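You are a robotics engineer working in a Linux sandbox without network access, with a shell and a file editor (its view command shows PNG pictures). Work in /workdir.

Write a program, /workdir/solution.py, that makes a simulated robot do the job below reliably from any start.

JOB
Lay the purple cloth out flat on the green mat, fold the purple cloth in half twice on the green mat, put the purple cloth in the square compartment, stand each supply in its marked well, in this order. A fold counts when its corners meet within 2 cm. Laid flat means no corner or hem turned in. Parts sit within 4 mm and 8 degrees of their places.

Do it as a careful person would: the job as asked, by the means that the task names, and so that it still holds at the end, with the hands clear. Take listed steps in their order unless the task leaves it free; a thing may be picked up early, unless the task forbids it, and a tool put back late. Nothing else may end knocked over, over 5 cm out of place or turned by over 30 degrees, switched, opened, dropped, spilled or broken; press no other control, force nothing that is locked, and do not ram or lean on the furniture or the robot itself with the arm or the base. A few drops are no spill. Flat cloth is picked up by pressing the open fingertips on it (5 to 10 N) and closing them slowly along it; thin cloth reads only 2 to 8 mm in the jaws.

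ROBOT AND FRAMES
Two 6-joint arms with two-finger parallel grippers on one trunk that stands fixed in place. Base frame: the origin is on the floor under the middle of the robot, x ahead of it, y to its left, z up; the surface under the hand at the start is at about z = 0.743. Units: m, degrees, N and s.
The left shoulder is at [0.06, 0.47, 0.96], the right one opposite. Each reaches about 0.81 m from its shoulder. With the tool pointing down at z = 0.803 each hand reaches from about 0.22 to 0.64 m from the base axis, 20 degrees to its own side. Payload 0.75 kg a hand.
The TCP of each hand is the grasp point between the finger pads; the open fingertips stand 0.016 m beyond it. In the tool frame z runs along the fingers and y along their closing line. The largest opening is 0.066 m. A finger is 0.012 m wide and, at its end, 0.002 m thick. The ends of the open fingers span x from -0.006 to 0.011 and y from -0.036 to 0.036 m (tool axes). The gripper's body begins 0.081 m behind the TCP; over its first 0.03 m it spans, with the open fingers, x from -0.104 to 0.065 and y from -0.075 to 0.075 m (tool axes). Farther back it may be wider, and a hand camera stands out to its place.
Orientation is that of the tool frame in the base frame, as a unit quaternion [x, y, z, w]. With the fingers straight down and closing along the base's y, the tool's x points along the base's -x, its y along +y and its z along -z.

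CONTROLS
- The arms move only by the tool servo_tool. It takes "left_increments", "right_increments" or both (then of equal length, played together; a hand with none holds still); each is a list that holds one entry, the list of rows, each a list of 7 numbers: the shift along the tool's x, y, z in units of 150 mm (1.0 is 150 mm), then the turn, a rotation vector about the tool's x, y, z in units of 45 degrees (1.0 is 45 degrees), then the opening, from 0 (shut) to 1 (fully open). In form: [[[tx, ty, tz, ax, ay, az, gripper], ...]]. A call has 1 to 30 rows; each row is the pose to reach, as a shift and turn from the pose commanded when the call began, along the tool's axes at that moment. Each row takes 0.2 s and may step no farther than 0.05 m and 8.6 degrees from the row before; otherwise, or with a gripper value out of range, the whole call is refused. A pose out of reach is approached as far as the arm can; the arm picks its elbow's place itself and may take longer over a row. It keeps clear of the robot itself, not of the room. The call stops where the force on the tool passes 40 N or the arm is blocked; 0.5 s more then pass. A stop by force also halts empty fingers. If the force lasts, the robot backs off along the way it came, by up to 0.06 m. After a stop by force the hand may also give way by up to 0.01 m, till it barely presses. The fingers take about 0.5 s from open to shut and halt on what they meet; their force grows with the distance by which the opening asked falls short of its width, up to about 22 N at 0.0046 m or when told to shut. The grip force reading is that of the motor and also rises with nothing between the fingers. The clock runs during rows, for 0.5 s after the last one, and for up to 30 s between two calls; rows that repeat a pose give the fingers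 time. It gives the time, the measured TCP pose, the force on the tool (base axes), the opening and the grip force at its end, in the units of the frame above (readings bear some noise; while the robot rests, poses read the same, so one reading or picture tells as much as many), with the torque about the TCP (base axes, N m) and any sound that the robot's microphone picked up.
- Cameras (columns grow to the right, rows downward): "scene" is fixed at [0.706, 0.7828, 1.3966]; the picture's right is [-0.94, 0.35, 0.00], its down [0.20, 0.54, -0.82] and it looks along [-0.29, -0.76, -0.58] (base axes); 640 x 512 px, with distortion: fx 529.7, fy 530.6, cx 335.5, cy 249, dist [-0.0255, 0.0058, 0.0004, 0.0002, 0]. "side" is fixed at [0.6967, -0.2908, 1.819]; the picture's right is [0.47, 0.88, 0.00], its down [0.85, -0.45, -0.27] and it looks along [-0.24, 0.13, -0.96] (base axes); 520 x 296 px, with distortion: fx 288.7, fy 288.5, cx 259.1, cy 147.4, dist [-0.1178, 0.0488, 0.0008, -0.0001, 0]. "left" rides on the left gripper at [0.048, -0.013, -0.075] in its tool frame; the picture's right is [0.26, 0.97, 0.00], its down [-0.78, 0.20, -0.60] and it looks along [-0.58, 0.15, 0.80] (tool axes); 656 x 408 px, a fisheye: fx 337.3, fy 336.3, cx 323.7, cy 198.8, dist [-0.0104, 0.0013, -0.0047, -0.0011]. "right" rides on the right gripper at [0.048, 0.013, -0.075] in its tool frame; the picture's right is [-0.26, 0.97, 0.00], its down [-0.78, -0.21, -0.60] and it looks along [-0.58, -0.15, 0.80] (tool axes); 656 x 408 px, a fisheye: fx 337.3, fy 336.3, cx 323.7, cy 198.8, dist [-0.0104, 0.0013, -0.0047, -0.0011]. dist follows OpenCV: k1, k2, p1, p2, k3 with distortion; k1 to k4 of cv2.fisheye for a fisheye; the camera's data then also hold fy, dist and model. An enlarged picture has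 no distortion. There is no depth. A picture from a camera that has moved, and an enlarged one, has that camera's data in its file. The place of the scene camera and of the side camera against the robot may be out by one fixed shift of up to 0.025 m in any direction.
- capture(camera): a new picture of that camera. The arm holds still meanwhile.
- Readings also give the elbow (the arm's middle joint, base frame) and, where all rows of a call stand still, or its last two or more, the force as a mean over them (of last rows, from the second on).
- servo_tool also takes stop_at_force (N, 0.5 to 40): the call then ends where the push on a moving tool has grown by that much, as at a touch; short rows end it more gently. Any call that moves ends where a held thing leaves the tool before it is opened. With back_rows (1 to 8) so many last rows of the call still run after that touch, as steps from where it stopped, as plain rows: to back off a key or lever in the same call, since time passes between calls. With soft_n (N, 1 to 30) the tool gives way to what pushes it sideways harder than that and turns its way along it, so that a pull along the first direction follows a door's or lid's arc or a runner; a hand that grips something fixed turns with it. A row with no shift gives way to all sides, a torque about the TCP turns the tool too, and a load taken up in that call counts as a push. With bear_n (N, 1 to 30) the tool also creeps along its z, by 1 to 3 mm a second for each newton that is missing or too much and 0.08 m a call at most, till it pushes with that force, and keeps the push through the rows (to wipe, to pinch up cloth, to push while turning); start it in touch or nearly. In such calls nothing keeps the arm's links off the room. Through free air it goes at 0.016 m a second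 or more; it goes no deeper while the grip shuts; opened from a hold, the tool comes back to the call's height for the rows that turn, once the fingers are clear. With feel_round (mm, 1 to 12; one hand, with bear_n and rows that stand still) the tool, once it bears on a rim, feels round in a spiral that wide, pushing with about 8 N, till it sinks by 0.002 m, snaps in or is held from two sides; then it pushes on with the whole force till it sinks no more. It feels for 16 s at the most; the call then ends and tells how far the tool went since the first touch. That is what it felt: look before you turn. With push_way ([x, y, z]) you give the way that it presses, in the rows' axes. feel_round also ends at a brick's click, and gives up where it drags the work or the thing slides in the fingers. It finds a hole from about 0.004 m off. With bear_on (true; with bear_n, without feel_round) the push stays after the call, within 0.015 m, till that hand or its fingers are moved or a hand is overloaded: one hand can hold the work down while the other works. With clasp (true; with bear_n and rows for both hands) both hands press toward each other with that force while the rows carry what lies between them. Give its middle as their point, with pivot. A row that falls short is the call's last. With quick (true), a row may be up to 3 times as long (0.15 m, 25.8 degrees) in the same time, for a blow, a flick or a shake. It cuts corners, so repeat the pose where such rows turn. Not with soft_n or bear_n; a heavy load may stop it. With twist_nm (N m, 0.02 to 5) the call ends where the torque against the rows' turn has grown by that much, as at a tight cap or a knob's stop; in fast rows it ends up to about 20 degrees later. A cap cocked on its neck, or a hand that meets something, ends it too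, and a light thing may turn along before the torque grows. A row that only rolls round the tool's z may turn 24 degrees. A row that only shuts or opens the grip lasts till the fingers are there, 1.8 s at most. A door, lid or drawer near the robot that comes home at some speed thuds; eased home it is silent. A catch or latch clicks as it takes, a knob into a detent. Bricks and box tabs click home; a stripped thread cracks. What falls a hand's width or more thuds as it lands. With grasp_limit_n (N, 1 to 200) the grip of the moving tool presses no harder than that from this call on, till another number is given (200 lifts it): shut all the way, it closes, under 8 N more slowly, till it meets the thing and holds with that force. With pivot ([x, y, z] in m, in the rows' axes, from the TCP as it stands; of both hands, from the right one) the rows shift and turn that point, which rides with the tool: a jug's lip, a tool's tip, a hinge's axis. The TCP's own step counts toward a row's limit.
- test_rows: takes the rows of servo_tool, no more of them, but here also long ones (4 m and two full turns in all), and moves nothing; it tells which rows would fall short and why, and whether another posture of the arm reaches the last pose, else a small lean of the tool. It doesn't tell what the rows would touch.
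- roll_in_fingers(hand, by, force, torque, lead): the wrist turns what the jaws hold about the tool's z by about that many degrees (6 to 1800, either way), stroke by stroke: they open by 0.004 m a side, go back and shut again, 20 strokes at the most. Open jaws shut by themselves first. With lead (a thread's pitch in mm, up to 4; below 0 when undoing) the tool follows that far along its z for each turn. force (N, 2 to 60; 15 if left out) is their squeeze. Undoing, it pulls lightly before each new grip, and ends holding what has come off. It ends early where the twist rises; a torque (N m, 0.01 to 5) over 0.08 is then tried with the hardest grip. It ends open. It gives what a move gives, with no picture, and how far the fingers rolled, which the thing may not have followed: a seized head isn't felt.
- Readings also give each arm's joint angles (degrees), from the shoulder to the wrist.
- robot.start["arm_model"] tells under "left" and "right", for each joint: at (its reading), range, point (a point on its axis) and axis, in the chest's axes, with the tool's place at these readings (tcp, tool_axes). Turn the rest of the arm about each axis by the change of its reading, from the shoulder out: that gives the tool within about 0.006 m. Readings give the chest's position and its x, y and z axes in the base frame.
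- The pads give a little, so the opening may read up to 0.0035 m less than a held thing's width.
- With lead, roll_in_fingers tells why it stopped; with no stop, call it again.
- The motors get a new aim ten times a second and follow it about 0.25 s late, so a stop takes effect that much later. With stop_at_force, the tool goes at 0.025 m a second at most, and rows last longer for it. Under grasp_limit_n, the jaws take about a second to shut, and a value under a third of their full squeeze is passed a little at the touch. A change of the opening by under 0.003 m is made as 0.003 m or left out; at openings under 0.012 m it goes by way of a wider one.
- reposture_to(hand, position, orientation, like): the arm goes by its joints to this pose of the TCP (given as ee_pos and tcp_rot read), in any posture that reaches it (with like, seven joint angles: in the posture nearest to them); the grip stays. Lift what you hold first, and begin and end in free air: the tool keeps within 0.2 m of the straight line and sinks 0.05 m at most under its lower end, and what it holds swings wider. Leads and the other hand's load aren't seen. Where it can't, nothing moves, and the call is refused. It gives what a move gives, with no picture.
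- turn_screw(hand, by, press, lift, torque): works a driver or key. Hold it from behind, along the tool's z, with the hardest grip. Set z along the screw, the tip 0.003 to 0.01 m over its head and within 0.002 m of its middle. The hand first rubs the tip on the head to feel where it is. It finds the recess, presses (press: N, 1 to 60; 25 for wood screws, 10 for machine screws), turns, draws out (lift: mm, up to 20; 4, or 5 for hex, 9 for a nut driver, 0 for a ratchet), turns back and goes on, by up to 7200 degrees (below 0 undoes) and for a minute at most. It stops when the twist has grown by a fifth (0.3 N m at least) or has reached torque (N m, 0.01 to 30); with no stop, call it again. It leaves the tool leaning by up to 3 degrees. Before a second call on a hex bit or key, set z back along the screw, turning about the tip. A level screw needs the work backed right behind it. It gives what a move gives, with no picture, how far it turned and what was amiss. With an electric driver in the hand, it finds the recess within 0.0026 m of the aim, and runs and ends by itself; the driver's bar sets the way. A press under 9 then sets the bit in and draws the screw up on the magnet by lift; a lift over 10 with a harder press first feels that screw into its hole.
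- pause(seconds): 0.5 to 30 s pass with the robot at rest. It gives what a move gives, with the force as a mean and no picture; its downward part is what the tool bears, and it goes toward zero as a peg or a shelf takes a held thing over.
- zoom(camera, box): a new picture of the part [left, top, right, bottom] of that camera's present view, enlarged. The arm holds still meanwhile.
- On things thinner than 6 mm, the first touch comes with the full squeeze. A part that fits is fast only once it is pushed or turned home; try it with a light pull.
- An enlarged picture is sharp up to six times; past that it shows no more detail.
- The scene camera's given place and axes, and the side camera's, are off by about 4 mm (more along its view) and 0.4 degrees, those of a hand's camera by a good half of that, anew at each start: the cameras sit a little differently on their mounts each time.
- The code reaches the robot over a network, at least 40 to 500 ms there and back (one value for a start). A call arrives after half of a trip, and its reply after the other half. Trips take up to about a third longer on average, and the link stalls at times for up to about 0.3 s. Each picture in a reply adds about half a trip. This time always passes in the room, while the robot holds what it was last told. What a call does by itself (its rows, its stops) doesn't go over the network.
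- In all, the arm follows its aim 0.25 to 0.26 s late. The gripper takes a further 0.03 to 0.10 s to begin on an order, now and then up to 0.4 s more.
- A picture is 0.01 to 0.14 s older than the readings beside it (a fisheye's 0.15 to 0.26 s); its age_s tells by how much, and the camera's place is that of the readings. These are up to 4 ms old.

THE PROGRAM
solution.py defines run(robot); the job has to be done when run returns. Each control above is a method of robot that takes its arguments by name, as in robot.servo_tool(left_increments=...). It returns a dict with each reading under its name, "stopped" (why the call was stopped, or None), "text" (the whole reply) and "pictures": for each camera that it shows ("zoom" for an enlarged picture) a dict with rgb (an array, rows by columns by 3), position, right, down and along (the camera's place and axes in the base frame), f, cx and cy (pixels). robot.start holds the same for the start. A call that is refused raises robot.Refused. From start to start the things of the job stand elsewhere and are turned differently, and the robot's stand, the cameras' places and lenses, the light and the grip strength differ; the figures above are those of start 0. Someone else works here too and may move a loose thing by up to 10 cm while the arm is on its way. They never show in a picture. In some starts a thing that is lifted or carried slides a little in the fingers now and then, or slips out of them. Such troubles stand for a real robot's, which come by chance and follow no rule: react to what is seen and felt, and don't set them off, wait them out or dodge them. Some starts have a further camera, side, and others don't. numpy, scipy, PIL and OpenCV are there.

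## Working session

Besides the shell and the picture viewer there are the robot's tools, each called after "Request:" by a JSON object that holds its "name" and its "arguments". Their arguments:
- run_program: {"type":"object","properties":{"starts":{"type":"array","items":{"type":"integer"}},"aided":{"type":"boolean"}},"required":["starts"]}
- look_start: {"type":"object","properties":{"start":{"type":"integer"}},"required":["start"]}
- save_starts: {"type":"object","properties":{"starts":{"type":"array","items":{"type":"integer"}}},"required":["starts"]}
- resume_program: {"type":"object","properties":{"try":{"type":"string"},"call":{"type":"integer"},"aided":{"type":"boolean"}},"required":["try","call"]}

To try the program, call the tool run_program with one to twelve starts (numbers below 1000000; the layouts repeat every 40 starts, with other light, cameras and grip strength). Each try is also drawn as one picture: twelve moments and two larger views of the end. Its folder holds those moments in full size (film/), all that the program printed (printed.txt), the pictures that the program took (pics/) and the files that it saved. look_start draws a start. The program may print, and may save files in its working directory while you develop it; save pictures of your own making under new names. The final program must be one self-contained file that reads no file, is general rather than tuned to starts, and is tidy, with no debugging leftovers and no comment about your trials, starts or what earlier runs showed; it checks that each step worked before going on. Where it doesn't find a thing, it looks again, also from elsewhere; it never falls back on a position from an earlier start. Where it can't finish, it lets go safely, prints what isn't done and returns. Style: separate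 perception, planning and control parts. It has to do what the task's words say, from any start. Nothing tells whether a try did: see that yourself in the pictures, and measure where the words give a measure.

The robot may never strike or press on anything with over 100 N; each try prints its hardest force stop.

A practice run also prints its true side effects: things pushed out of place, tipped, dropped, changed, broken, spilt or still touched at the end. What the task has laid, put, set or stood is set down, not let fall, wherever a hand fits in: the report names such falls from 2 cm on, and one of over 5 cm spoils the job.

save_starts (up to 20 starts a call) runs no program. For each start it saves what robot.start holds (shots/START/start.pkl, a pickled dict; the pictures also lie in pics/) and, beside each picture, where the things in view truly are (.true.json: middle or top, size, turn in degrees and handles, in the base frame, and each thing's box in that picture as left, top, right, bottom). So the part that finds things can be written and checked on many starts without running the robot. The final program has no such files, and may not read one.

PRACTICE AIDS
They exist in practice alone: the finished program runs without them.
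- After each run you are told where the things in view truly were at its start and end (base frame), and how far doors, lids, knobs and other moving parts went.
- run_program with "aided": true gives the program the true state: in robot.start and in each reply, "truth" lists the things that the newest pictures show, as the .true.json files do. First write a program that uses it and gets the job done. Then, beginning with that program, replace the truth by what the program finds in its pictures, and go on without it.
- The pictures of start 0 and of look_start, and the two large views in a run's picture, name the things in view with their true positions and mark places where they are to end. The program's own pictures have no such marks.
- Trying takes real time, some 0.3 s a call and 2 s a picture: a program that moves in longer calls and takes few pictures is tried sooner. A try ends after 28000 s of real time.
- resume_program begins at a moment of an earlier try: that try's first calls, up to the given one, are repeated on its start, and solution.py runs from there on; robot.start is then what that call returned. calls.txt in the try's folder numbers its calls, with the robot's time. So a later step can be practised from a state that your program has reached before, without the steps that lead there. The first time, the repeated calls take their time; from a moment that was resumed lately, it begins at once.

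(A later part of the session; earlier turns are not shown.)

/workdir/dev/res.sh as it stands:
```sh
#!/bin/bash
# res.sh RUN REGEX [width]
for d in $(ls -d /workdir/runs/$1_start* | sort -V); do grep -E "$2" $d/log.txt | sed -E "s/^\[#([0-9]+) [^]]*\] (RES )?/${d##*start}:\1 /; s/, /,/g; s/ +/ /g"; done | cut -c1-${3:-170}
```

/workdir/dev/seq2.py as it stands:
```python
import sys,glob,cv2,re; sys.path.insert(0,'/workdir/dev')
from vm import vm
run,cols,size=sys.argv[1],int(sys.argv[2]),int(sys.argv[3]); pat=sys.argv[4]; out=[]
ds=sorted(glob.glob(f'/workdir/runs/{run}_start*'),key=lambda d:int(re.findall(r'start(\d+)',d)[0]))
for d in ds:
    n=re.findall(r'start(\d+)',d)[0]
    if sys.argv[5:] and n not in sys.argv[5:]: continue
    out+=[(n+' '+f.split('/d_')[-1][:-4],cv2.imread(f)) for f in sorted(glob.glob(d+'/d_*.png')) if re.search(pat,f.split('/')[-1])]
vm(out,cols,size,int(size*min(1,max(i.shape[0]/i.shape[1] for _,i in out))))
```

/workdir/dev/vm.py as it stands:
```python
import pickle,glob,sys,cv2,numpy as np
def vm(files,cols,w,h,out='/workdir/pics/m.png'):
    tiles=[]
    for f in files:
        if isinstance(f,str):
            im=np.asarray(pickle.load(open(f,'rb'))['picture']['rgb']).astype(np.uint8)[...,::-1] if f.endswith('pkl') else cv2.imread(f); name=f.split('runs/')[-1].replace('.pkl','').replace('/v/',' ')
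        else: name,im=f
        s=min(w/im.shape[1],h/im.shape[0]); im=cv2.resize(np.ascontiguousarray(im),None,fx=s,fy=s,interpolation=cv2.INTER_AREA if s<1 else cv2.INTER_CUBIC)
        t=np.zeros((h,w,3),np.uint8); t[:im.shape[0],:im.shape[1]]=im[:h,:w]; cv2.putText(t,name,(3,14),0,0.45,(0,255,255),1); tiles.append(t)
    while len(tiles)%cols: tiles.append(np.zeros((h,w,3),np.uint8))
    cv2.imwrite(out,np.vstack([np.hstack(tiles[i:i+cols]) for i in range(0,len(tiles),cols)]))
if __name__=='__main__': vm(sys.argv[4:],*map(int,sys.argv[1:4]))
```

Request:
{"name": "run_program", "arguments": {"starts": [8,9,10,11,12,13,14,15,16,17,18,19], "aided": true}}

```text
start 8: the program ran to its end; ended at 1002 s after 491 calls; force stops 0; side effects: none; picture: runs/015_start8/film.png
truly, at the start (base frame, m): purple cloth middle [0.662, 0.312, 0.761], its own corners [[0.601, 0.4, 0.741], [0.57, 0.289, 0.741], [0.581, 0.257, 0.742], [0.705, 0.332, 0.78]], 20% lying open; green mat top [0.525, -0.04, 0.743], turned -90.0 degrees; square compartment top [0.552, -0.395, 0.745], turned -90.0 degrees; small foam ball middle [0.385, 0.367, 0.762], turned -76.0 degrees; small glue pot middle [0.381, 0.285, 0.761], turned -175.0 degrees; blue pin tube middle [0.443, 0.372, 0.764], turned 106.0 degrees; red ribbon roll middle [0.349, 0.22, 0.755], turned -3.0 degrees; gold thread bobbin middle [0.491, 0.227, 0.76], turned 126.0 degrees
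truly, at the end (base frame, m): purple cloth middle [0.482, -0.081, 0.754], its own corners [[0.409, 0.033, 0.744], [0.59, -0.034, 0.744], [0.463, -0.002, 0.744], [0.421, 0.003, 0.754]], 33% lying open; green mat top [0.525, -0.04, 0.743], turned -90.0 degrees; square compartment top [0.552, -0.395, 0.745], turned -90.0 degrees; small foam ball middle [0.385, 0.367, 0.762], turned -76.0 degrees; small glue pot middle [0.381, 0.285, 0.761], turned -175.0 degrees; blue pin tube middle [0.443, 0.372, 0.764], turned 106.0 degrees; red ribbon roll middle [0.349, 0.22, 0.755], turned -3.0 degrees; gold thread bobbin middle [0.491, 0.227, 0.76], turned 126.0 degrees; wooden kit case middle [0.51, -0.395, 0.752], turned -90.0 degrees

start 9: the program ran to its end; ended at 771 s after 412 calls; force stops 0; side effects: none; picture: runs/015_start9/film.png
truly, at the start (base frame, m): purple cloth middle [0.543, 0.315, 0.764], its own corners [[0.48, 0.409, 0.741], [0.48, 0.29, 0.741], [0.474, 0.235, 0.743], [0.617, 0.385, 0.747]], 20% lying open; green mat top [0.425, -0.04, 0.743], turned -90.0 degrees; square compartment top [0.452, -0.395, 0.745], turned -90.0 degrees; small foam ball middle [0.387, 0.381, 0.762], turned -85.0 degrees; small glue pot middle [0.262, 0.223, 0.761], turned 122.0 degrees; blue pin tube middle [0.279, 0.403, 0.764], turned -134.0 degrees; red ribbon roll middle [0.391, 0.236, 0.755], turned 4.0 degrees; gold thread bobbin middle [0.299, 0.287, 0.76], turned -27.0 degrees
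truly, at the end (base frame, m): purple cloth middle [0.457, 0.021, 0.749], its own corners [[0.421, 0.149, 0.753], [0.44, 0.138, 0.759], [0.423, -0.073, 0.761], [0.378, 0.089, 0.753]], 31% lying open; green mat top [0.425, -0.04, 0.743], turned -90.0 degrees; square compartment top [0.452, -0.395, 0.745], turned -90.0 degrees; small foam ball middle [0.387, 0.381, 0.762], turned -85.0 degrees; small glue pot middle [0.262, 0.223, 0.761], turned 122.0 degrees; blue pin tube middle [0.279, 0.403, 0.764], turned -134.0 degrees; red ribbon roll middle [0.391, 0.236, 0.755], turned 4.0 degrees; gold thread bobbin middle [0.299, 0.287, 0.76], turned -27.0 degrees; wooden kit case middle [0.41, -0.395, 0.752], turned -90.0 degrees

start 10: the program ran to its end; ended at 1081 s after 508 calls; force stops 0; side effects: none; picture: runs/015_start10/film.png
truly, at the start (base frame, m): purple cloth middle [0.503, 0.325, 0.763], its own corners [[0.413, 0.382, 0.741], [0.476, 0.288, 0.741], [0.489, 0.209, 0.741], [0.575, 0.387, 0.741]], 20% lying open; green mat top [0.425, -0.04, 0.743], turned -90.0 degrees; square compartment top [0.452, -0.395, 0.745], turned -90.0 degrees; small foam ball middle [0.294, 0.489, 0.762], turned -121.0 degrees; small glue pot middle [0.397, 0.433, 0.761], turned 137.0 degrees; blue pin tube middle [0.301, 0.234, 0.764], turned -55.0 degrees; red ribbon roll middle [0.364, 0.298, 0.755], turned 152.0 degrees; gold thread bobbin middle [0.402, 0.219, 0.76], turned 17.0 degrees; wooden kit case middle [0.41, -0.395, 0.752], turned -90.0 degrees
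truly, at the end (base frame, m): purple cloth middle [0.464, -0.084, 0.755], its own corners [[0.439, 0.03, 0.766], [0.401, -0.018, 0.747], [0.376, 0.029, 0.748], [0.59, -0.046, 0.762]], 35% lying open; green mat top [0.425, -0.04, 0.743], turned -90.0 degrees; square compartment top [0.452, -0.395, 0.745], turned -90.0 degrees; small foam ball middle [0.294, 0.489, 0.762], turned -121.0 degrees; small glue pot middle [0.397, 0.433, 0.761], turned 137.0 degrees; blue pin tube middle [0.301, 0.234, 0.764], turned -55.0 degrees; red ribbon roll middle [0.364, 0.298, 0.755], turned 152.0 degrees; gold thread bobbin middle [0.402, 0.219, 0.76], turned 17.0 degrees; wooden kit case middle [0.41, -0.395, 0.752], turned -90.0 degrees

start 11: the program ran to its end; ended at 755 s after 377 calls; force stops 0; side effects: none; picture: runs/015_start11/film.png
truly, at the start (base frame, m): purple cloth middle [0.594, 0.295, 0.759], its own corners [[0.511, 0.334, 0.741], [0.564, 0.255, 0.741], [0.56, 0.185, 0.741], [0.709, 0.331, 0.744]], 22% lying open; green mat top [0.475, -0.04, 0.743], turned -90.0 degrees; square compartment top [0.502, -0.395, 0.745], turned -90.0 degrees; small foam ball middle [0.413, 0.321, 0.762], turned -142.0 degrees; small glue pot middle [0.337, 0.242, 0.761], turned -37.0 degrees; blue pin tube middle [0.387, 0.401, 0.764], turned -7.0 degrees; red ribbon roll middle [0.402, 0.243, 0.755], turned 101.0 degrees; gold thread bobbin middle [0.311, 0.451, 0.76], turned -41.0 degrees
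truly, at the end (base frame, m): purple cloth middle [0.445, 0.023, 0.749], its own corners [[0.422, 0.157, 0.751], [0.44, 0.129, 0.749], [0.352, 0.037, 0.756], [0.358, 0.054, 0.764]], 31% lying open; green mat top [0.475, -0.04, 0.743], turned -90.0 degrees; square compartment top [0.502, -0.395, 0.745], turned -90.0 degrees; small foam ball middle [0.413, 0.321, 0.762], turned -142.0 degrees; small glue pot middle [0.337, 0.242, 0.761], turned -37.0 degrees; blue pin tube middle [0.387, 0.401, 0.764], turned -7.0 degrees; red ribbon roll middle [0.402, 0.243, 0.755], turned 101.0 degrees; gold thread bobbin middle [0.311, 0.451, 0.76], turned -41.0 degrees; wooden kit case middle [0.46, -0.395, 0.752], turned -90.0 degrees

start 12: the program ran to its end; ended at 743 s after 388 calls; force stops 0; side effects: none; picture: runs/015_start12/film.png
truly, at the start (base frame, m): purple cloth middle [0.514, 0.326, 0.765], its own corners [[0.457, 0.427, 0.741], [0.458, 0.29, 0.742], [0.453, 0.227, 0.741], [0.627, 0.386, 0.741]], 21% lying open; green mat top [0.425, -0.04, 0.743], turned -90.0 degrees; square compartment top [0.452, -0.395, 0.745], turned -90.0 degrees; small foam ball middle [0.309, 0.241, 0.762], turned -130.0 degrees; small glue pot middle [0.33, 0.482, 0.761], turned -60.0 degrees; blue pin tube middle [0.34, 0.319, 0.764], turned 73.0 degrees; red ribbon roll middle [0.296, 0.399, 0.755], turned -73.0 degrees; gold thread bobbin middle [0.468, 0.398, 0.76], turned 10.0 degrees
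truly, at the end (base frame, m): purple cloth middle [0.412, -0.077, 0.749], its own corners [[0.376, 0.036, 0.752], [0.371, -0.012, 0.744], [0.368, 0.025, 0.747], [0.379, 0.03, 0.744]], 27% lying open; green mat top [0.425, -0.04, 0.743], turned -90.0 degrees; square compartment top [0.452, -0.395, 0.745], turned -90.0 degrees; small foam ball middle [0.309, 0.241, 0.762], turned -130.0 degrees; small glue pot middle [0.33, 0.482, 0.761], turned -60.0 degrees; blue pin tube middle [0.34, 0.319, 0.764], turned 73.0 degrees; red ribbon roll middle [0.296, 0.399, 0.755], turned -73.0 degrees; gold thread bobbin middle [0.468, 0.399, 0.76], turned 10.0 degrees; wooden kit case middle [0.41, -0.395, 0.752], turned -90.0 degrees

start 13: the program ran to its end; ended at 2094 s after 938 calls; force stops 0; side effects: none; picture: runs/015_start13/film.png
truly, at the start (base frame, m): purple cloth middle [0.631, 0.321, 0.764], its own corners [[0.537, 0.343, 0.741], [0.603, 0.273, 0.741], [0.602, 0.213, 0.741], [0.624, 0.372, 0.797]], 21% lying open; green mat top [0.525, -0.04, 0.743], turned -90.0 degrees; square compartment top [0.552, -0.395, 0.745], turned -90.0 degrees; small foam ball middle [0.424, 0.265, 0.762], turned -153.0 degrees; small glue pot middle [0.358, 0.413, 0.761], turned -144.0 degrees; blue pin tube middle [0.356, 0.215, 0.764], turned -71.0 degrees; red ribbon roll middle [0.538, 0.43, 0.755], turned 133.0 degrees; gold thread bobbin middle [0.459, 0.326, 0.76], turned -76.0 degrees; wooden kit case middle [0.51, -0.395, 0.752], turned -90.0 degrees
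truly, at the end (base frame, m): purple cloth middle [0.519, -0.011, 0.745], its own corners [[0.657, -0.191, 0.744], [0.34, -0.153, 0.754], [0.379, 0.175, 0.751], [0.661, 0.099, 0.744]], 96% lying open; green mat top [0.525, -0.04, 0.743], turned -90.0 degrees; square compartment top [0.552, -0.395, 0.745], turned -90.0 degrees; small foam ball middle [0.424, 0.265, 0.762], turned -153.0 degrees; small glue pot middle [0.358, 0.413, 0.761], turned -144.0 degrees; blue pin tube middle [0.356, 0.215, 0.764], turned -71.0 degrees; red ribbon roll middle [0.538, 0.43, 0.755], turned 133.0 degrees; gold thread bobbin middle [0.459, 0.326, 0.76], turned -76.0 degrees; wooden kit case middle [0.51, -0.395, 0.752], turned -90.0 degrees

start 14: the program ran to its end; ended at 902 s after 485 calls; force stops 0; side effects: none; picture: runs/015_start14/film.png
truly, at the start (base frame, m): purple cloth middle [0.535, 0.339, 0.762], its own corners [[0.461, 0.414, 0.741], [0.474, 0.298, 0.741], [0.497, 0.214, 0.745], [0.599, 0.393, 0.742]], 23% lying open; green mat top [0.425, -0.04, 0.743], turned -90.0 degrees; square compartment top [0.452, -0.395, 0.745], turned -90.0 degrees; small foam ball middle [0.349, 0.399, 0.762], turned -124.0 degrees; small glue pot middle [0.301, 0.244, 0.761], turned -148.0 degrees; blue pin tube middle [0.358, 0.304, 0.764], turned -113.0 degrees; red ribbon roll middle [0.257, 0.307, 0.755], turned -28.0 degrees; gold thread bobbin middle [0.402, 0.229, 0.76], turned 111.0 degrees
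truly, at the end (base frame, m): purple cloth middle [0.479, 0.061, 0.749], its own corners [[0.456, 0.189, 0.744], [0.451, 0.179, 0.758], [0.446, 0.174, 0.749], [0.466, -0.046, 0.752]], 28% lying open; green mat top [0.425, -0.04, 0.743], turned -90.0 degrees; square compartment top [0.452, -0.395, 0.745], turned -90.0 degrees; small foam ball middle [0.349, 0.399, 0.762], turned -124.0 degrees; small glue pot middle [0.301, 0.244, 0.761], turned -148.0 degrees; blue pin tube middle [0.358, 0.304, 0.764], turned -113.0 degrees; red ribbon roll middle [0.257, 0.307, 0.755], turned -28.0 degrees; gold thread bobbin middle [0.402, 0.229, 0.76], turned 111.0 degrees; wooden kit case middle [0.41, -0.395, 0.752], turned -90.0 degrees

start 15: the program ran to its end; ended at 996 s after 558 calls; force stops 0; side effects: none; picture: runs/015_start15/film.png
truly, at the start (base frame, m): purple cloth middle [0.577, 0.342, 0.762], its own corners [[0.468, 0.367, 0.741], [0.544, 0.296, 0.741], [0.546, 0.214, 0.741], [0.687, 0.444, 0.742]], 26% lying open; green mat top [0.475, -0.04, 0.743], turned -90.0 degrees; square compartment top [0.502, -0.395, 0.745], turned -90.0 degrees; small foam ball middle [0.419, 0.29, 0.762], turned -122.0 degrees; small glue pot middle [0.307, 0.323, 0.761], turned -1.0 degrees; blue pin tube middle [0.525, 0.445, 0.764], turned 122.0 degrees; red ribbon roll middle [0.329, 0.381, 0.755], turned 162.0 degrees; gold thread bobbin middle [0.338, 0.247, 0.76], turned 177.0 degrees; wooden kit case middle [0.46, -0.395, 0.752], turned -90.0 degrees
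truly, at the end (base frame, m): purple cloth middle [0.409, -0.077, 0.748], its own corners [[0.383, 0.032, 0.746], [0.37, 0.008, 0.745], [0.355, 0.015, 0.749], [0.377, 0.028, 0.754]], 26% lying open; green mat top [0.475, -0.04, 0.743], turned -90.0 degrees; square compartment top [0.502, -0.395, 0.745], turned -90.0 degrees; small foam ball middle [0.419, 0.29, 0.762], turned -122.0 degrees; small glue pot middle [0.307, 0.323, 0.761], turned -1.0 degrees; blue pin tube middle [0.525, 0.445, 0.764], turned 122.0 degrees; red ribbon roll middle [0.329, 0.381, 0.755], turned 162.0 degrees; gold thread bobbin middle [0.338, 0.247, 0.76], turned 177.0 degrees; wooden kit case middle [0.46, -0.395, 0.752], turned -90.0 degrees

start 16: the program ran to its end; ended at 853 s after 446 calls; force stops 0; side effects: none; picture: runs/015_start16/film.png
truly, at the start (base frame, m): purple cloth middle [0.54, 0.307, 0.763], its own corners [[0.445, 0.352, 0.741], [0.521, 0.269, 0.741], [0.531, 0.2, 0.741], [0.55, 0.385, 0.749]], 18% lying open; green mat top [0.425, -0.04, 0.743], turned -90.0 degrees; square compartment top [0.452, -0.395, 0.745], turned -90.0 degrees; small foam ball middle [0.347, 0.234, 0.762], turned -95.0 degrees; small glue pot middle [0.385, 0.477, 0.761], turned -5.0 degrees; blue pin tube middle [0.361, 0.298, 0.764], turned 30.0 degrees; red ribbon roll middle [0.281, 0.26, 0.755], turned -92.0 degrees; gold thread bobbin middle [0.356, 0.351, 0.76], turned -62.0 degrees
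truly, at the end (base frame, m): purple cloth middle [0.455, -0.085, 0.754], its own corners [[0.379, -0.001, 0.745], [0.403, 0.018, 0.753], [0.483, 0.04, 0.749], [0.491, -0.044, 0.744]], 30% lying open; green mat top [0.425, -0.04, 0.743], turned -90.0 degrees; square compartment top [0.452, -0.395, 0.745], turned -90.0 degrees; small foam ball middle [0.347, 0.234, 0.762], turned -95.0 degrees; small glue pot middle [0.385, 0.477, 0.761], turned -5.0 degrees; blue pin tube middle [0.361, 0.298, 0.764], turned 30.0 degrees; red ribbon roll middle [0.281, 0.26, 0.755], turned -92.0 degrees; gold thread bobbin middle [0.356, 0.351, 0.76], turned -62.0 degrees; wooden kit case middle [0.41, -0.395, 0.752], turned -90.0 degrees

start 17: the program ran to its end; ended at 1089 s after 515 calls; force stops 0; side effects: none; picture: runs/015_start17/film.png
truly, at the start (base frame, m): purple cloth middle [0.533, 0.312, 0.766], its own corners [[0.482, 0.407, 0.741], [0.487, 0.288, 0.741], [0.468, 0.223, 0.741], [0.557, 0.383, 0.756]], 18% lying open; green mat top [0.425, -0.04, 0.743], turned -90.0 degrees; square compartment top [0.452, -0.395, 0.745], turned -90.0 degrees; small foam ball middle [0.276, 0.293, 0.762], turned -73.0 degrees; small glue pot middle [0.319, 0.213, 0.761], turned 55.0 degrees; blue pin tube middle [0.369, 0.327, 0.764], turned 68.0 degrees; red ribbon roll middle [0.387, 0.435, 0.755], turned 10.0 degrees; gold thread bobbin middle [0.379, 0.236, 0.76], turned 75.0 degrees
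truly, at the end (base frame, m): purple cloth middle [0.446, 0.018, 0.75], its own corners [[0.376, 0.096, 0.762], [0.444, -0.118, 0.744], [0.43, 0.147, 0.76], [0.409, 0.141, 0.756]], 33% lying open; green mat top [0.425, -0.04, 0.743], turned -90.0 degrees; square compartment top [0.452, -0.395, 0.745], turned -90.0 degrees; small foam ball middle [0.276, 0.293, 0.762], turned -73.0 degrees; small glue pot middle [0.319, 0.213, 0.761], turned 55.0 degrees; blue pin tube middle [0.369, 0.327, 0.764], turned 68.0 degrees; red ribbon roll middle [0.387, 0.435, 0.755], turned 10.0 degrees; gold thread bobbin middle [0.379, 0.236, 0.76], turned 75.0 degrees; wooden kit case middle [0.41, -0.395, 0.752], turned -90.0 degrees

start 18: the program ran to its end; ended at 1098 s after 570 calls; force stops 0; side effects: none; picture: runs/015_start18/film.png
truly, at the start (base frame, m): purple cloth middle [0.526, 0.314, 0.766], its own corners [[0.434, 0.37, 0.742], [0.504, 0.278, 0.741], [0.518, 0.206, 0.741], [0.506, 0.384, 0.761]], 18% lying open; green mat top [0.425, -0.04, 0.743], turned -90.0 degrees; square compartment top [0.452, -0.395, 0.745], turned -90.0 degrees; small foam ball middle [0.385, 0.413, 0.762], turned 6.0 degrees; small glue pot middle [0.294, 0.254, 0.761], turned 85.0 degrees; blue pin tube middle [0.252, 0.442, 0.764], turned 50.0 degrees; red ribbon roll middle [0.381, 0.323, 0.755], turned -87.0 degrees; gold thread bobbin middle [0.408, 0.225, 0.76], turned -169.0 degrees; wooden kit case middle [0.41, -0.395, 0.752], turned -90.0 degrees
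truly, at the end (base frame, m): purple cloth middle [0.474, 0.063, 0.748], its own corners [[0.438, 0.174, 0.755], [0.442, 0.143, 0.756], [0.436, 0.165, 0.744], [0.433, 0.164, 0.745]], 26% lying open; green mat top [0.425, -0.04, 0.743], turned -90.0 degrees; square compartment top [0.452, -0.395, 0.745], turned -90.0 degrees; small foam ball middle [0.385, 0.413, 0.762], turned 6.0 degrees; small glue pot middle [0.294, 0.254, 0.761], turned 85.0 degrees; blue pin tube middle [0.252, 0.442, 0.764], turned 50.0 degrees; red ribbon roll middle [0.381, 0.323, 0.755], turned -87.0 degrees; gold thread bobbin middle [0.408, 0.225, 0.76], turned -169.0 degrees; wooden kit case middle [0.41, -0.395, 0.752], turned -90.0 degrees

start 19: the program ran to its end; ended at 818 s after 423 calls; force stops 0; side effects: none; picture: runs/015_start19/film.png
truly, at the start (base frame, m): purple cloth middle [0.547, 0.303, 0.761], its own corners [[0.446, 0.352, 0.741], [0.515, 0.26, 0.741], [0.519, 0.199, 0.741], [0.618, 0.382, 0.741]], 21% lying open; green mat top [0.425, -0.04, 0.743], turned -90.0 degrees; square compartment top [0.452, -0.395, 0.745], turned -90.0 degrees; small foam ball middle [0.409, 0.439, 0.762], turned -154.0 degrees; small glue pot middle [0.288, 0.367, 0.761], turned 132.0 degrees; blue pin tube middle [0.323, 0.223, 0.764], turned -137.0 degrees; red ribbon roll middle [0.298, 0.289, 0.755], turned -151.0 degrees; gold thread bobbin middle [0.378, 0.272, 0.76], turned -136.0 degrees
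truly, at the end (base frame, m): purple cloth middle [0.461, -0.093, 0.755], its own corners [[0.38, -0.027, 0.744], [0.399, 0.013, 0.754], [0.541, 0.012, 0.746], [0.524, -0.054, 0.747]], 29% lying open; green mat top [0.425, -0.04, 0.743], turned -90.0 degrees; square compartment top [0.452, -0.395, 0.745], turned -90.0 degrees; small foam ball middle [0.409, 0.439, 0.762], turned -154.0 degrees; small glue pot middle [0.288, 0.367, 0.761], turned 132.0 degrees; blue pin tube middle [0.323, 0.223, 0.764], turned -137.0 degrees; red ribbon roll middle [0.298, 0.289, 0.755], turned -151.0 degrees; gold thread bobbin middle [0.378, 0.272, 0.76], turned -136.0 degrees; wooden kit case middle [0.41, -0.395, 0.752], turned -90.0 degrees
```

```bash
cd /workdir/dev; ./res.sh 015 'RES (fold1|fold2|pinchfail F)' 150
```

```text
8:125 fold1 10 [12,14,5] [-20,-12,6] z [1,6,10,4] sides [164,336,169,348] cf [18,4,1,12] off [-10,1]
8:142 fold2 P0_34 2D 45 3D 45 [[2,-24,1],[-15,3,3],[19,17,5],[-6,5,20]] sides [174,169,185,187] top 27
8:270 fold1 2 [2,-1,0] [-29,13,4] z [-1,-1,1,5] sides [164,336,162,337] cf [13,2,1,3] off [-5,2]
8:289 fold2 S30_6 2D 116 3D 117 [[-44,27,1],[50,43,1],[-15,-54,14],[9,-16,26]] sides [124,206,205,166] top 44
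8:474 fold1 10 [3,4,1] [-29,18,2] z [-5,-4,1,3] sides [166,338,158,340] cf [15,2,1,3] off [-4,0]
8:491 fold2 P0_34 2D 193 3D 193 [[-70,2,1],[122,23,1],[-6,-5,1],[-46,-20,11]] sides [247,200,247,200] top 34
9:103 fold1 2 [-1,5,2] [-3,7,3] z [1,3,5,8] sides [167,337,166,342] cf [5,1,1,3] off [-5,2]
9:120 fold2 S24_6 2D 110 3D 110 [[52,-10,1],[-32,29,1],[17,39,4],[-36,-58,8]] sides [164,186,202,200] top 36
9:255 fold1 13 [-17,-11,7] [-5,-9,7] z [10,3,13,6] sides [166,336,163,345] cf [5,2,1,14] off [-7,0]
9:272 fold2 P1_34 2D 38 3D 38 [[-25,2,1],[10,-12,2],[6,14,10],[9,-4,12]] sides [167,161,186,176] top 35
9:394 fold1 2 [5,-2,2] [20,-4,5] z [4,2,15,10] sides [167,339,165,339] cf [3,2,1,2] off [-8,-1]
9:412 fold2 C32_3 2D 222 3D 222 [[-27,68,10],[-40,-4,10],[-5,67,16],[71,-131,18]] sides [179,192,162,203] top 34
10:105 fold1 13 [-13,-1,2] [-7,3,4] z [6,4,1,5] sides [162,335,170,338] cf [4,4,1,2] off [-10,2]
10:122 fold2 P1_34 2D 25 3D 25 [[-8,2,1],[1,-15,1],[7,9,5],[0,4,8]] sides [165,169,181,175] top 23
10:214 fold1 2 [1,-4,8] [-6,-9,10] z [9,1,11,1] sides [168,339,168,340] cf [3,2,1,6] off [-8,1]
10:231 fold2 C32_3 2D 223 3D 223 [[-38,40,1],[-43,32,8],[121,-114,15],[-40,41,23]] sides [170,169,164,172] top 39
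10:489 fold1 13 [-22,-7,9] [-2,-8,13] z [12,3,17,4] sides [165,334,164,339] cf [11,3,4,3] off [-1,2]
10:508 fold2 P1_24 2D 227 3D 227 [[-36,-39,4],[-81,-10,5],[143,27,19],[-26,21,23]] sides [260,200,260,200] top 40
11:359 fold1 2 [4,12,12] [-27,20,2] z [3,15,6,8] sides [168,339,166,337] cf [4,3,1,1] off [-7,2]
11:377 fold2 C20_6 2D 139 3D 139 [[28,51,6],[0,69,8],[-13,-69,13],[-15,-51,21]] sides [178,190,165,206] top 30
12:98 fold1 13 [-2,-9,1] [-19,-10,10] z [2,1,11,1] sides [168,335,168,343] cf [5,1,1,8] off [-3,3]
12:115 fold2 P1_34 2D 116 3D 116 [[44,-19,1],[-53,-19,4],[47,41,8],[-38,-3,10]] sides [165,216,223,161] top 27
12:220 fold1 2 [3,-7,0] [-12,3,5] z [8,8,2,7] sides [165,333,168,340] cf [6,1,1,4] off [-2,3]
12:239 fold2 S24_3 2D 152 3D 152 [[-36,-39,1],[-71,-6,6],[72,45,6],[34,0,14]] sides [172,206,249,175] top 47
12:371 fold1 13 [10,7,15] [-3,7,3] z [1,16,2,5] sides [169,337,168,335] cf [4,3,2,1] off [-8,0]
12:388 fold2 P1_24 2D 48 3D 49 [[11,-30,1],[1,12,1],[-7,3,4],[-4,16,9]] sides [171,170,169,171] top 25
14:271 fold1 10 [-1,4,17] [-26,15,1] z [1,18,1,2] sides [165,335,164,338] cf [3,1,1,3] off [-7,0]
14:288 fold2 P0_24 2D 124 3D 124 [[50,-26,1],[59,35,1],[-48,-12,1],[-61,4,4]] sides [187,201,212,165] top 42
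14:467 fold1 2 [-3,-12,8] [4,-19,23] z [9,1,25,2] sides [167,336,165,340] cf [3,1,3,2] off [-10,-2]
14:485 fold2 C20_3 2D 235 3D 235 [[-27,59,1],[-30,41,6],[84,-148,9],[-27,48,15]] sides [170,201,167,177] top 33
15:541 fold1 13 [16,22,1] [-3,-6,1] z [11,12,2,1] sides [168,334,160,338] cf [3,1,3,10] off [-8,-5]
15:558 fold2 P1_24 2D 33 3D 33 [[4,-12,2],[6,15,3],[-12,-12,6],[2,9,11]] sides [167,166,170,171] top 24
16:130 fold1 10 [-2,1,1] [-8,1,6] z [1,2,1,7] sides [169,341,165,338] cf [2,1,4,2] off [-8,-2]
16:151 fold2 P0_24 2D 76 3D 76 [[-10,11,1],[18,-52,1],[-1,20,1],[-7,20,6]] sides [170,176,171,177] top 22
16:275 fold1 2 [5,1,2] [-25,4,1] z [1,3,15,16] sides [170,342,169,335] cf [6,2,2,5] off [-6,0]
16:293 fold2 S30_3 2D 81 3D 81 [[0,-37,1],[-8,40,2],[7,38,8],[2,-41,8]] sides [162,190,164,200] top 39
16:427 fold1 10 [-3,-7,3] [-13,-18,8] z [4,1,12,4] sides [167,337,166,350] cf [5,1,1,15] off [-6,0]
16:446 fold2 P0_34 2D 120 3D 120 [[68,-18,1],[-52,-31,2],[22,53,6],[-39,-3,10]] sides [169,177,192,247] top 34
17:100 fold1 2 [0,11,5] [-8,-13,10] z [1,6,14,4] sides [167,333,164,349] cf [5,2,1,13] off [-4,2]
17:115 fold2 S24_3 2D 49 3D 49 [[13,-26,1],[-8,19,1],[-12,-6,3],[7,12,4]] sides [169,162,161,150] top 44
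17:275 fold1 13 [-24,7,3] [24,-14,2] z [4,7,13,11] sides [175,337,166,338] cf [6,2,2,5] off [-8,-1]
17:292 fold2 P1_24 2D 46 3D 47 [[22,-2,1],[-12,1,2],[-23,4,10],[13,-3,16]] sides [173,171,194,165] top 27
17:497 fold1 2 [-7,-10,3] [22,9,2] z [4,1,14,16] sides [155,337,158,339] cf [3,2,1,6] off [-9,-1]
17:515 fold2 C32_6 2D 265 3D 266 [[105,-155,1],[-37,65,13],[-20,79,17],[-48,10,19]] sides [175,253,160,214] top 37
18:289 fold1 13 [5,-10,7] [-4,35,6] z [13,6,1,7] sides [167,338,168,346] cf [12,6,5,20] off [-3,3]
18:306 fold2 P1_24 2D 163 3D 164 [[11,-35,1],[100,38,1],[-60,8,16],[-51,-12,17]] sides [224,215,224,215] top 39
18:552 fold1 2 [-14,-21,0] [-4,-4,2] z [1,1,8,6] sides [168,338,168,340] cf [9,3,2,5] off [-5,1]
18:570 fold2 C32_6 2D 31 3D 31 [[-3,3,1],[-5,0,2],[-5,12,12],[12,-15,13]] sides [170,164,172,172] top 21
19:97 fold1 2 [-26,2,10] [-10,7,3] z [1,11,7,10] sides [163,337,168,337] cf [2,2,2,2] off [-5,2]
19:115 fold2 C20_3 2D 171 3D 171 [[72,-101,6],[-17,33,6],[-31,35,7],[-24,32,9]] sides [169,165,170,168] top 30
19:253 fold1 10 [-15,-8,1] [10,6,8] z [4,3,6,14] sides [167,338,159,337] cf [3,3,3,3] off [-4,-1]
19:262 pinchfail F2
19:404 fold1 2 [1,-2,2] [-2,-9,15] z [8,6,18,3] sides [165,336,164,337] cf [2,1,4,5] off [-7,-2]
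19:423 fold2 S30_6 2D 166 3D 166 [[-68,-46,1],[61,58,3],[74,-9,4],[-68,-2,11]] sides [208,221,208,221] top 43
```

```bash
cd /workdir/dev; for s in 8 9 10 11 13 15; do ./res.sh 015 'RES (open |opened|iron|smooth|no iron|fold1)' 135 | grep "^$s:" | head -13; done; python3 seq2.py 015 8 240 'opened|iron|smooth|F1' 8 9 | tail -1
```

```text
8:94 open 4
8:94 opened cf [3,8,5,2] ef [8,4,3,3] z [2,1,7,1] sides [332,327,332,329] true [323,332,325,332] 0.96 [-4,5]
8:102 iron-1 cf [2,4,6,2] ef [10,3,3,3] z [2,1,6,1] sides [334,329,331,334] true [329,333,324,334] 0.97 [-31,13]
8:111 iron+1 cf [2,2,5,1] ef [5,2,5,2] z [2,1,6,1] sides [336,333,332,330] true [334,335,326,336] 0.97 [-8,11]
8:125 fold1 10 [12,14,5] [-20,-12,6] z [1,6,10,4] sides [164,336,169,348] cf [18,4,1,12] off [-10,1]
8:239 open 5
8:239 opened cf [10,2,3,3] ef [3,2,2,3] z [13,1,2,12] sides [340,324,333,316] true [329,311,328,320] 0.94 [-28,-2]
8:248 iron-1 cf [1,3,4,4] ef [6,2,3,2] z [4,-2,2,12] sides [338,312,334,328] true [334,309,327,334] 0.96 [-51,5]
8:257 iron+1 cf [0,0,2,2] ef [4,2,2,2] z [7,1,3,12] sides [338,330,335,333] true [334,331,331,334] 0.98 [-29,9]
8:270 fold1 2 [2,-1,0] [-29,13,4] z [-1,-1,1,5] sides [164,336,162,337] cf [13,2,1,3] off [-5,2]
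8:366 open 4
8:366 opened cf [5,4,9,17] ef [6,2,3,3] z [3,1,9,22] sides [339,321,329,327] true [333,299,307,303] 0.94 [-39,19]
8:375 iron+1 cf [5,6,5,15] ef [4,3,3,2] z [6,1,8,16] sides [339,327,333,330] true [336,317,309,308] 0.97 [-16,16]
9:81 open 3
9:81 opened cf [1,5,1,5] ef [4,2,3,3] z [5,1,-1,-1] sides [331,325,339,327] true [328,331,329,323] 0.96 [78,19]
9:89 iron-1 cf [3,4,2,2] ef [2,2,3,3] z [2,1,2,1] sides [337,334,335,329] true [336,334,330,329] 0.99 [29,9]
9:103 fold1 2 [-1,5,2] [-3,7,3] z [1,3,5,8] sides [167,337,166,342] cf [5,1,1,3] off [-5,2]
9:164 open 2
9:164 opened cf [6,14,3,7] ef [4,2,4,2] z [2,1,1,-2] sides [333,325,330,338] true [310,319,329,326] 0.97 [35,12]
9:173 iron-1 cf [3,10,3,5] ef [2,2,3,2] z [1,1,1,1] sides [335,329,329,337] true [323,321,329,328] 0.98 [11,4]
9:182 iron+1 cf [3,11,2,2] ef [2,2,4,2] z [1,1,0,1] sides [335,328,332,334] true [320,322,329,330] 0.98 [30,7]
9:192 smooth cf [3,11,2,2] ef [2,2,4,2] z [1,1,0,1] sides [335,328,332,334] true [322,322,329,330] 0.98 [30,7]
9:209 open 1
9:209 opened cf [4,13,0,3] ef [2,2,7,2] z [2,1,-1,-2] sides [337,315,335,319] true [322,311,326,311] 0.94 [67,25]
9:218 iron-1 cf [4,12,7,7] ef [2,2,4,2] z [1,1,1,1] sides [337,333,335,334] true [323,318,330,324] 0.99 [28,11]
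9:227 iron-1 cf [4,11,6,7] ef [3,2,3,2] z [1,1,1,1] sides [338,333,336,334] true [323,320,331,325] 0.98 [3,11]
10:82 open 3
10:82 opened cf [1,3,3,1] ef [3,2,4,3] z [3,2,-2,-2] sides [326,324,337,321] true [326,331,329,319] 0.94 [69,17]
10:91 iron-1 cf [0,2,4,2] ef [2,2,3,5] z [2,1,1,2] sides [334,334,334,334] true [337,333,330,332] 1.0 [31,8]
10:105 fold1 13 [-13,-1,2] [-7,3,4] z [6,4,1,5] sides [162,335,170,338] cf [4,4,1,2] off [-10,2]
10:183 open 3
10:183 opened cf [12,2,10,5] ef [4,2,4,3] z [6,6,1,13] sides [323,334,336,329] true [314,334,323,315] 0.96 [29,48]
10:192 iron-1 cf [6,2,9,4] ef [2,2,6,2] z [7,4,1,14] sides [336,338,332,327] true [327,335,321,323] 0.97 [-3,22]
10:201 iron+1 cf [7,1,4,2] ef [2,2,2,2] z [8,4,2,12] sides [334,336,334,332] true [326,337,326,328] 0.98 [20,15]
10:214 fold1 2 [1,-4,8] [-6,-9,10] z [9,1,11,1] sides [168,339,168,340] cf [3,2,1,6] off [-8,1]
10:380 open 9
10:380 opened cf [7,7,8,7] ef [8,3,4,2] z [4,2,1,1] sides [334,323,334,312] true [327,299,328,313] 0.93 [13,19]
10:389 iron+1 cf [5,16,5,5] ef [10,2,4,2] z [16,3,1,1] sides [336,333,333,330] true [330,310,330,323] 0.97 [33,16]
10:397 iron-1 cf [4,11,4,5] ef [2,2,2,2] z [10,1,1,1] sides [337,333,336,331] true [321,319,333,331] 0.98 [9,8]
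11:174 open 9
11:174 opened cf [4,15,3,20] ef [10,3,4,3] z [0,5,3,1] sides [333,301,329,329] true [306,276,308,303] 0.9 [-54,11]
11:182 iron+1 cf [2,25,5,16] ef [10,3,5,1] z [1,1,3,1] sides [330,329,336,327] true [302,302,318,314] 0.96 [-20,18]
11:191 iron-1 cf [1,21,3,14] ef [4,2,3,2] z [0,1,3,1] sides [337,332,334,333] true [309,306,316,317] 0.98 [-48,0]
11:213 smooth cf [1,19,3,15] ef [8,2,3,3] z [1,-2,3,1] sides [335,334,337,333] true [309,309,321,317] 0.98 [-45,5]
11:245 open 2
11:245 opened cf [2,7,5,19] ef [5,3,3,2] z [0,1,3,1] sides [332,319,334,324] true [309,316,316,314] 0.95 [-31,5]
11:254 iron+1 cf [1,16,5,13] ef [4,2,3,2] z [1,1,4,1] sides [336,329,332,329] true [316,324,317,322] 0.97 [-13,10]
11:262 iron-1 cf [1,17,5,13] ef [7,2,3,2] z [1,1,3,1] sides [337,334,335,331] true [321,325,321,323] 0.98 [-36,6]
11:288 smooth cf [2,19,5,14] ef [5,2,3,2] z [-7,-3,4,1] sides [337,328,334,332] true [320,321,320,320] 0.98 [-58,-14]
11:305 open 1
11:305 opened cf [2,10,1,10] ef [3,3,5,3] z [1,10,6,1] sides [337,328,325,328] true [331,323,315,309] 0.97 [16,12]
11:314 iron-1 cf [1,9,5,13] ef [3,2,4,2] z [1,9,6,1] sides [339,332,332,331] true [333,327,319,311] 0.99 [-22,8]
15:113 open 5
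15:113 opened cf [5,1,3,18] ef [2,2,3,3] z [4,4,3,10] sides [334,332,337,332] true [331,333,319,311] 0.98 [29,19]
15:120 iron-1 cf [4,1,2,16] ef [2,3,2,3] z [4,3,3,10] sides [338,333,336,334] true [337,335,318,313] 0.99 [-21,6]
15:129 iron-1 cf [2,1,2,17] ef [4,3,2,3] z [1,0,3,10] sides [337,323,336,334] true [335,334,318,313] 0.99 [-43,7]
15:143 smooth cf [3,1,3,14] ef [5,3,2,2] z [5,0,4,13] sides [337,328,339,335] true [336,333,323,317] 0.99 [-40,12]
15:159 open 1
15:159 opened cf [5,3,4,14] ef [7,2,2,2] z [4,1,2,13] sides [335,325,340,338] true [326,331,325,321] 0.99 [-28,5]
15:168 iron-1 cf [2,4,4,15] ef [6,2,2,3] z [-1,15,2,13] sides [338,312,338,336] true [321,330,323,321] 0.98 [-50,6]
15:177 iron+1 cf [3,5,4,13] ef [3,3,2,2] z [3,10,2,13] sides [337,335,337,337] true [331,333,322,321] 0.98 [-30,11]
15:191 smooth cf [1,3,3,13] ef [2,3,3,3] z [3,10,2,13] sides [335,334,339,335] true [331,334,326,320] 0.99 [-22,18]
15:460 open 8
15:460 opened cf [8,8,14,3] ef [5,3,3,8] z [1,1,1,4] sides [323,332,340,333] true [326,317,326,318] 0.97 [25,-1]
15:469 iron-1 cf [4,5,10,3] ef [2,3,3,4] z [1,1,1,4] sides [329,333,335,332] true [335,327,329,323] 0.97 [-19,10]
```

View /workdir/pics/m.png

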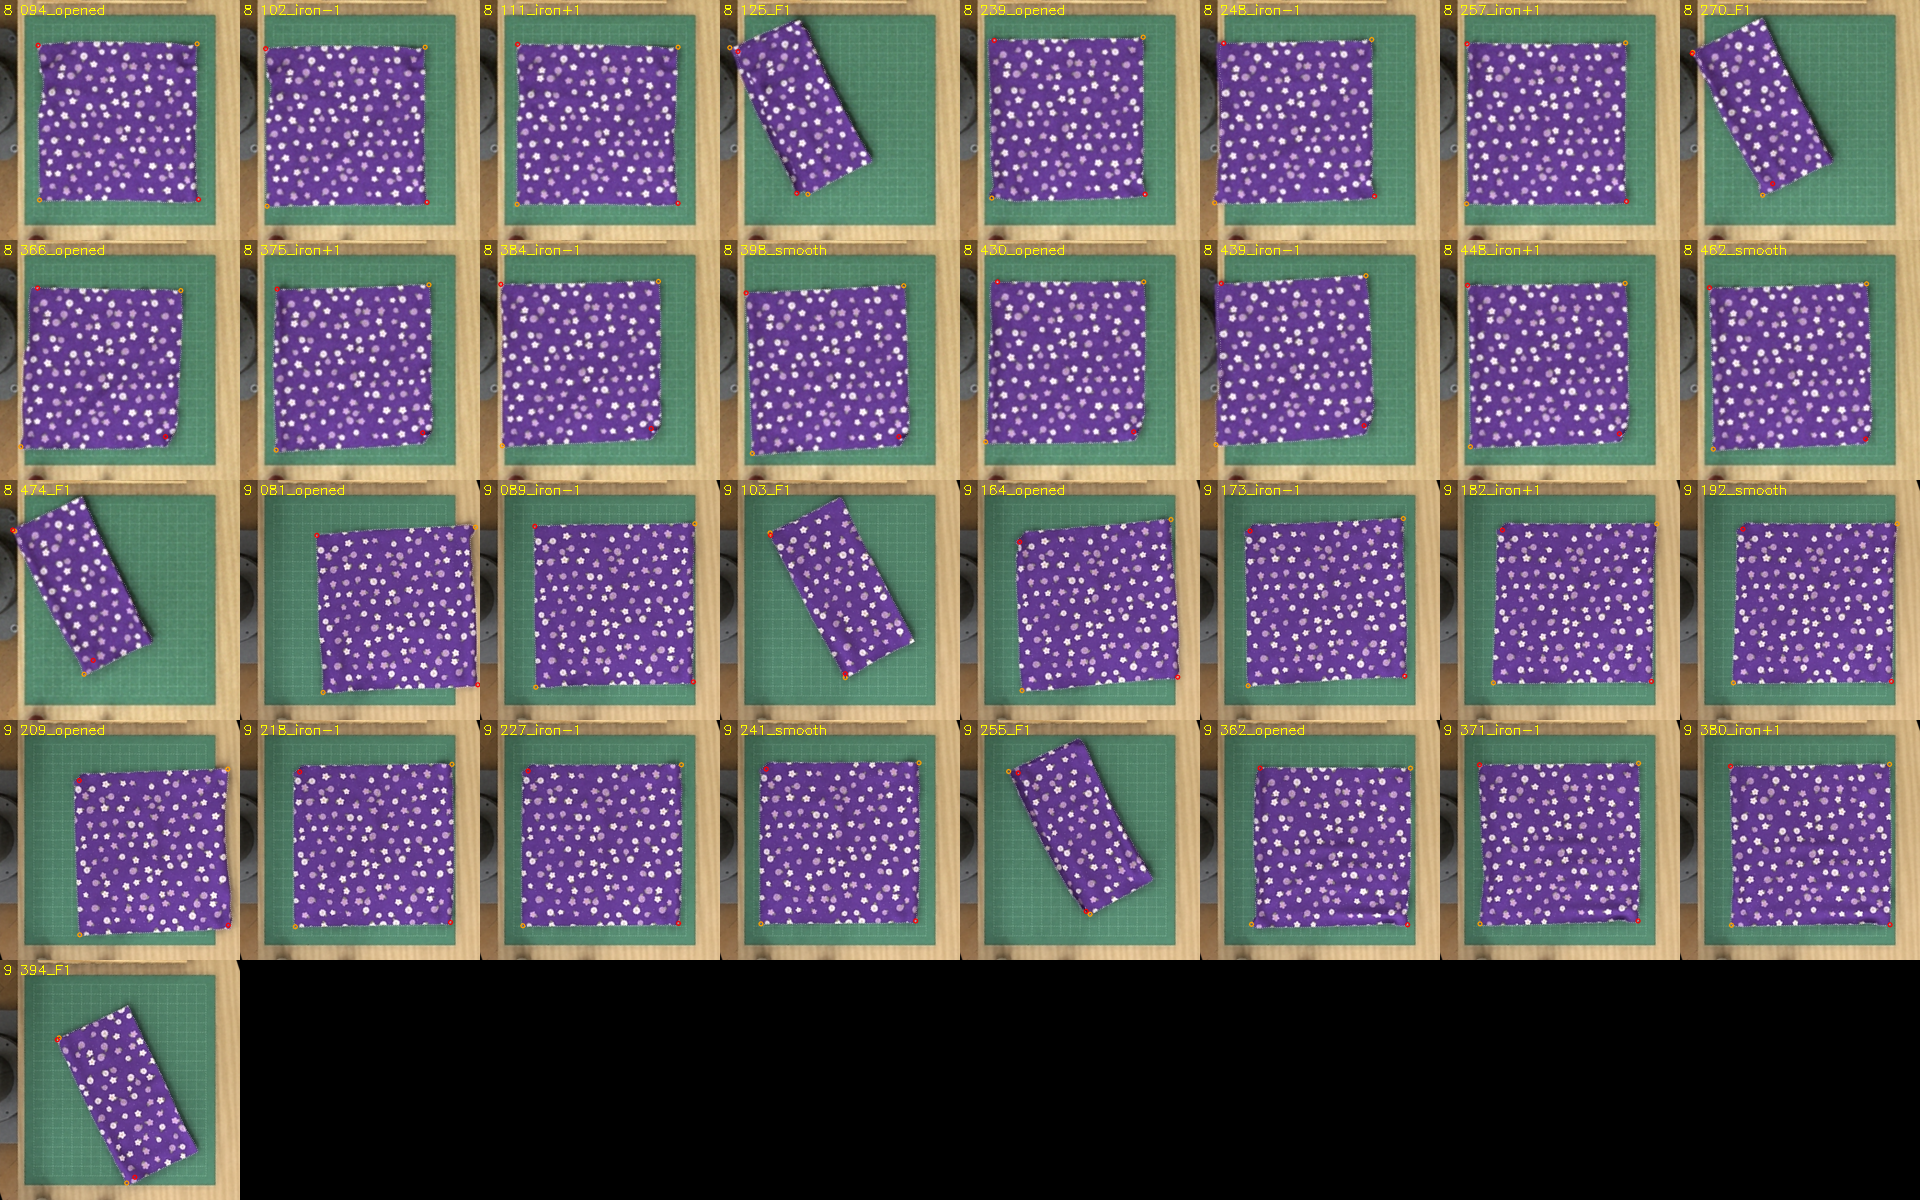

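```bash
cd /workdir/dev; python3 seq2.py 015 6 330 'press_|hang_|close_[PS]' 8 10 12 16 17 | tail -1
```

```text
(no output)
```

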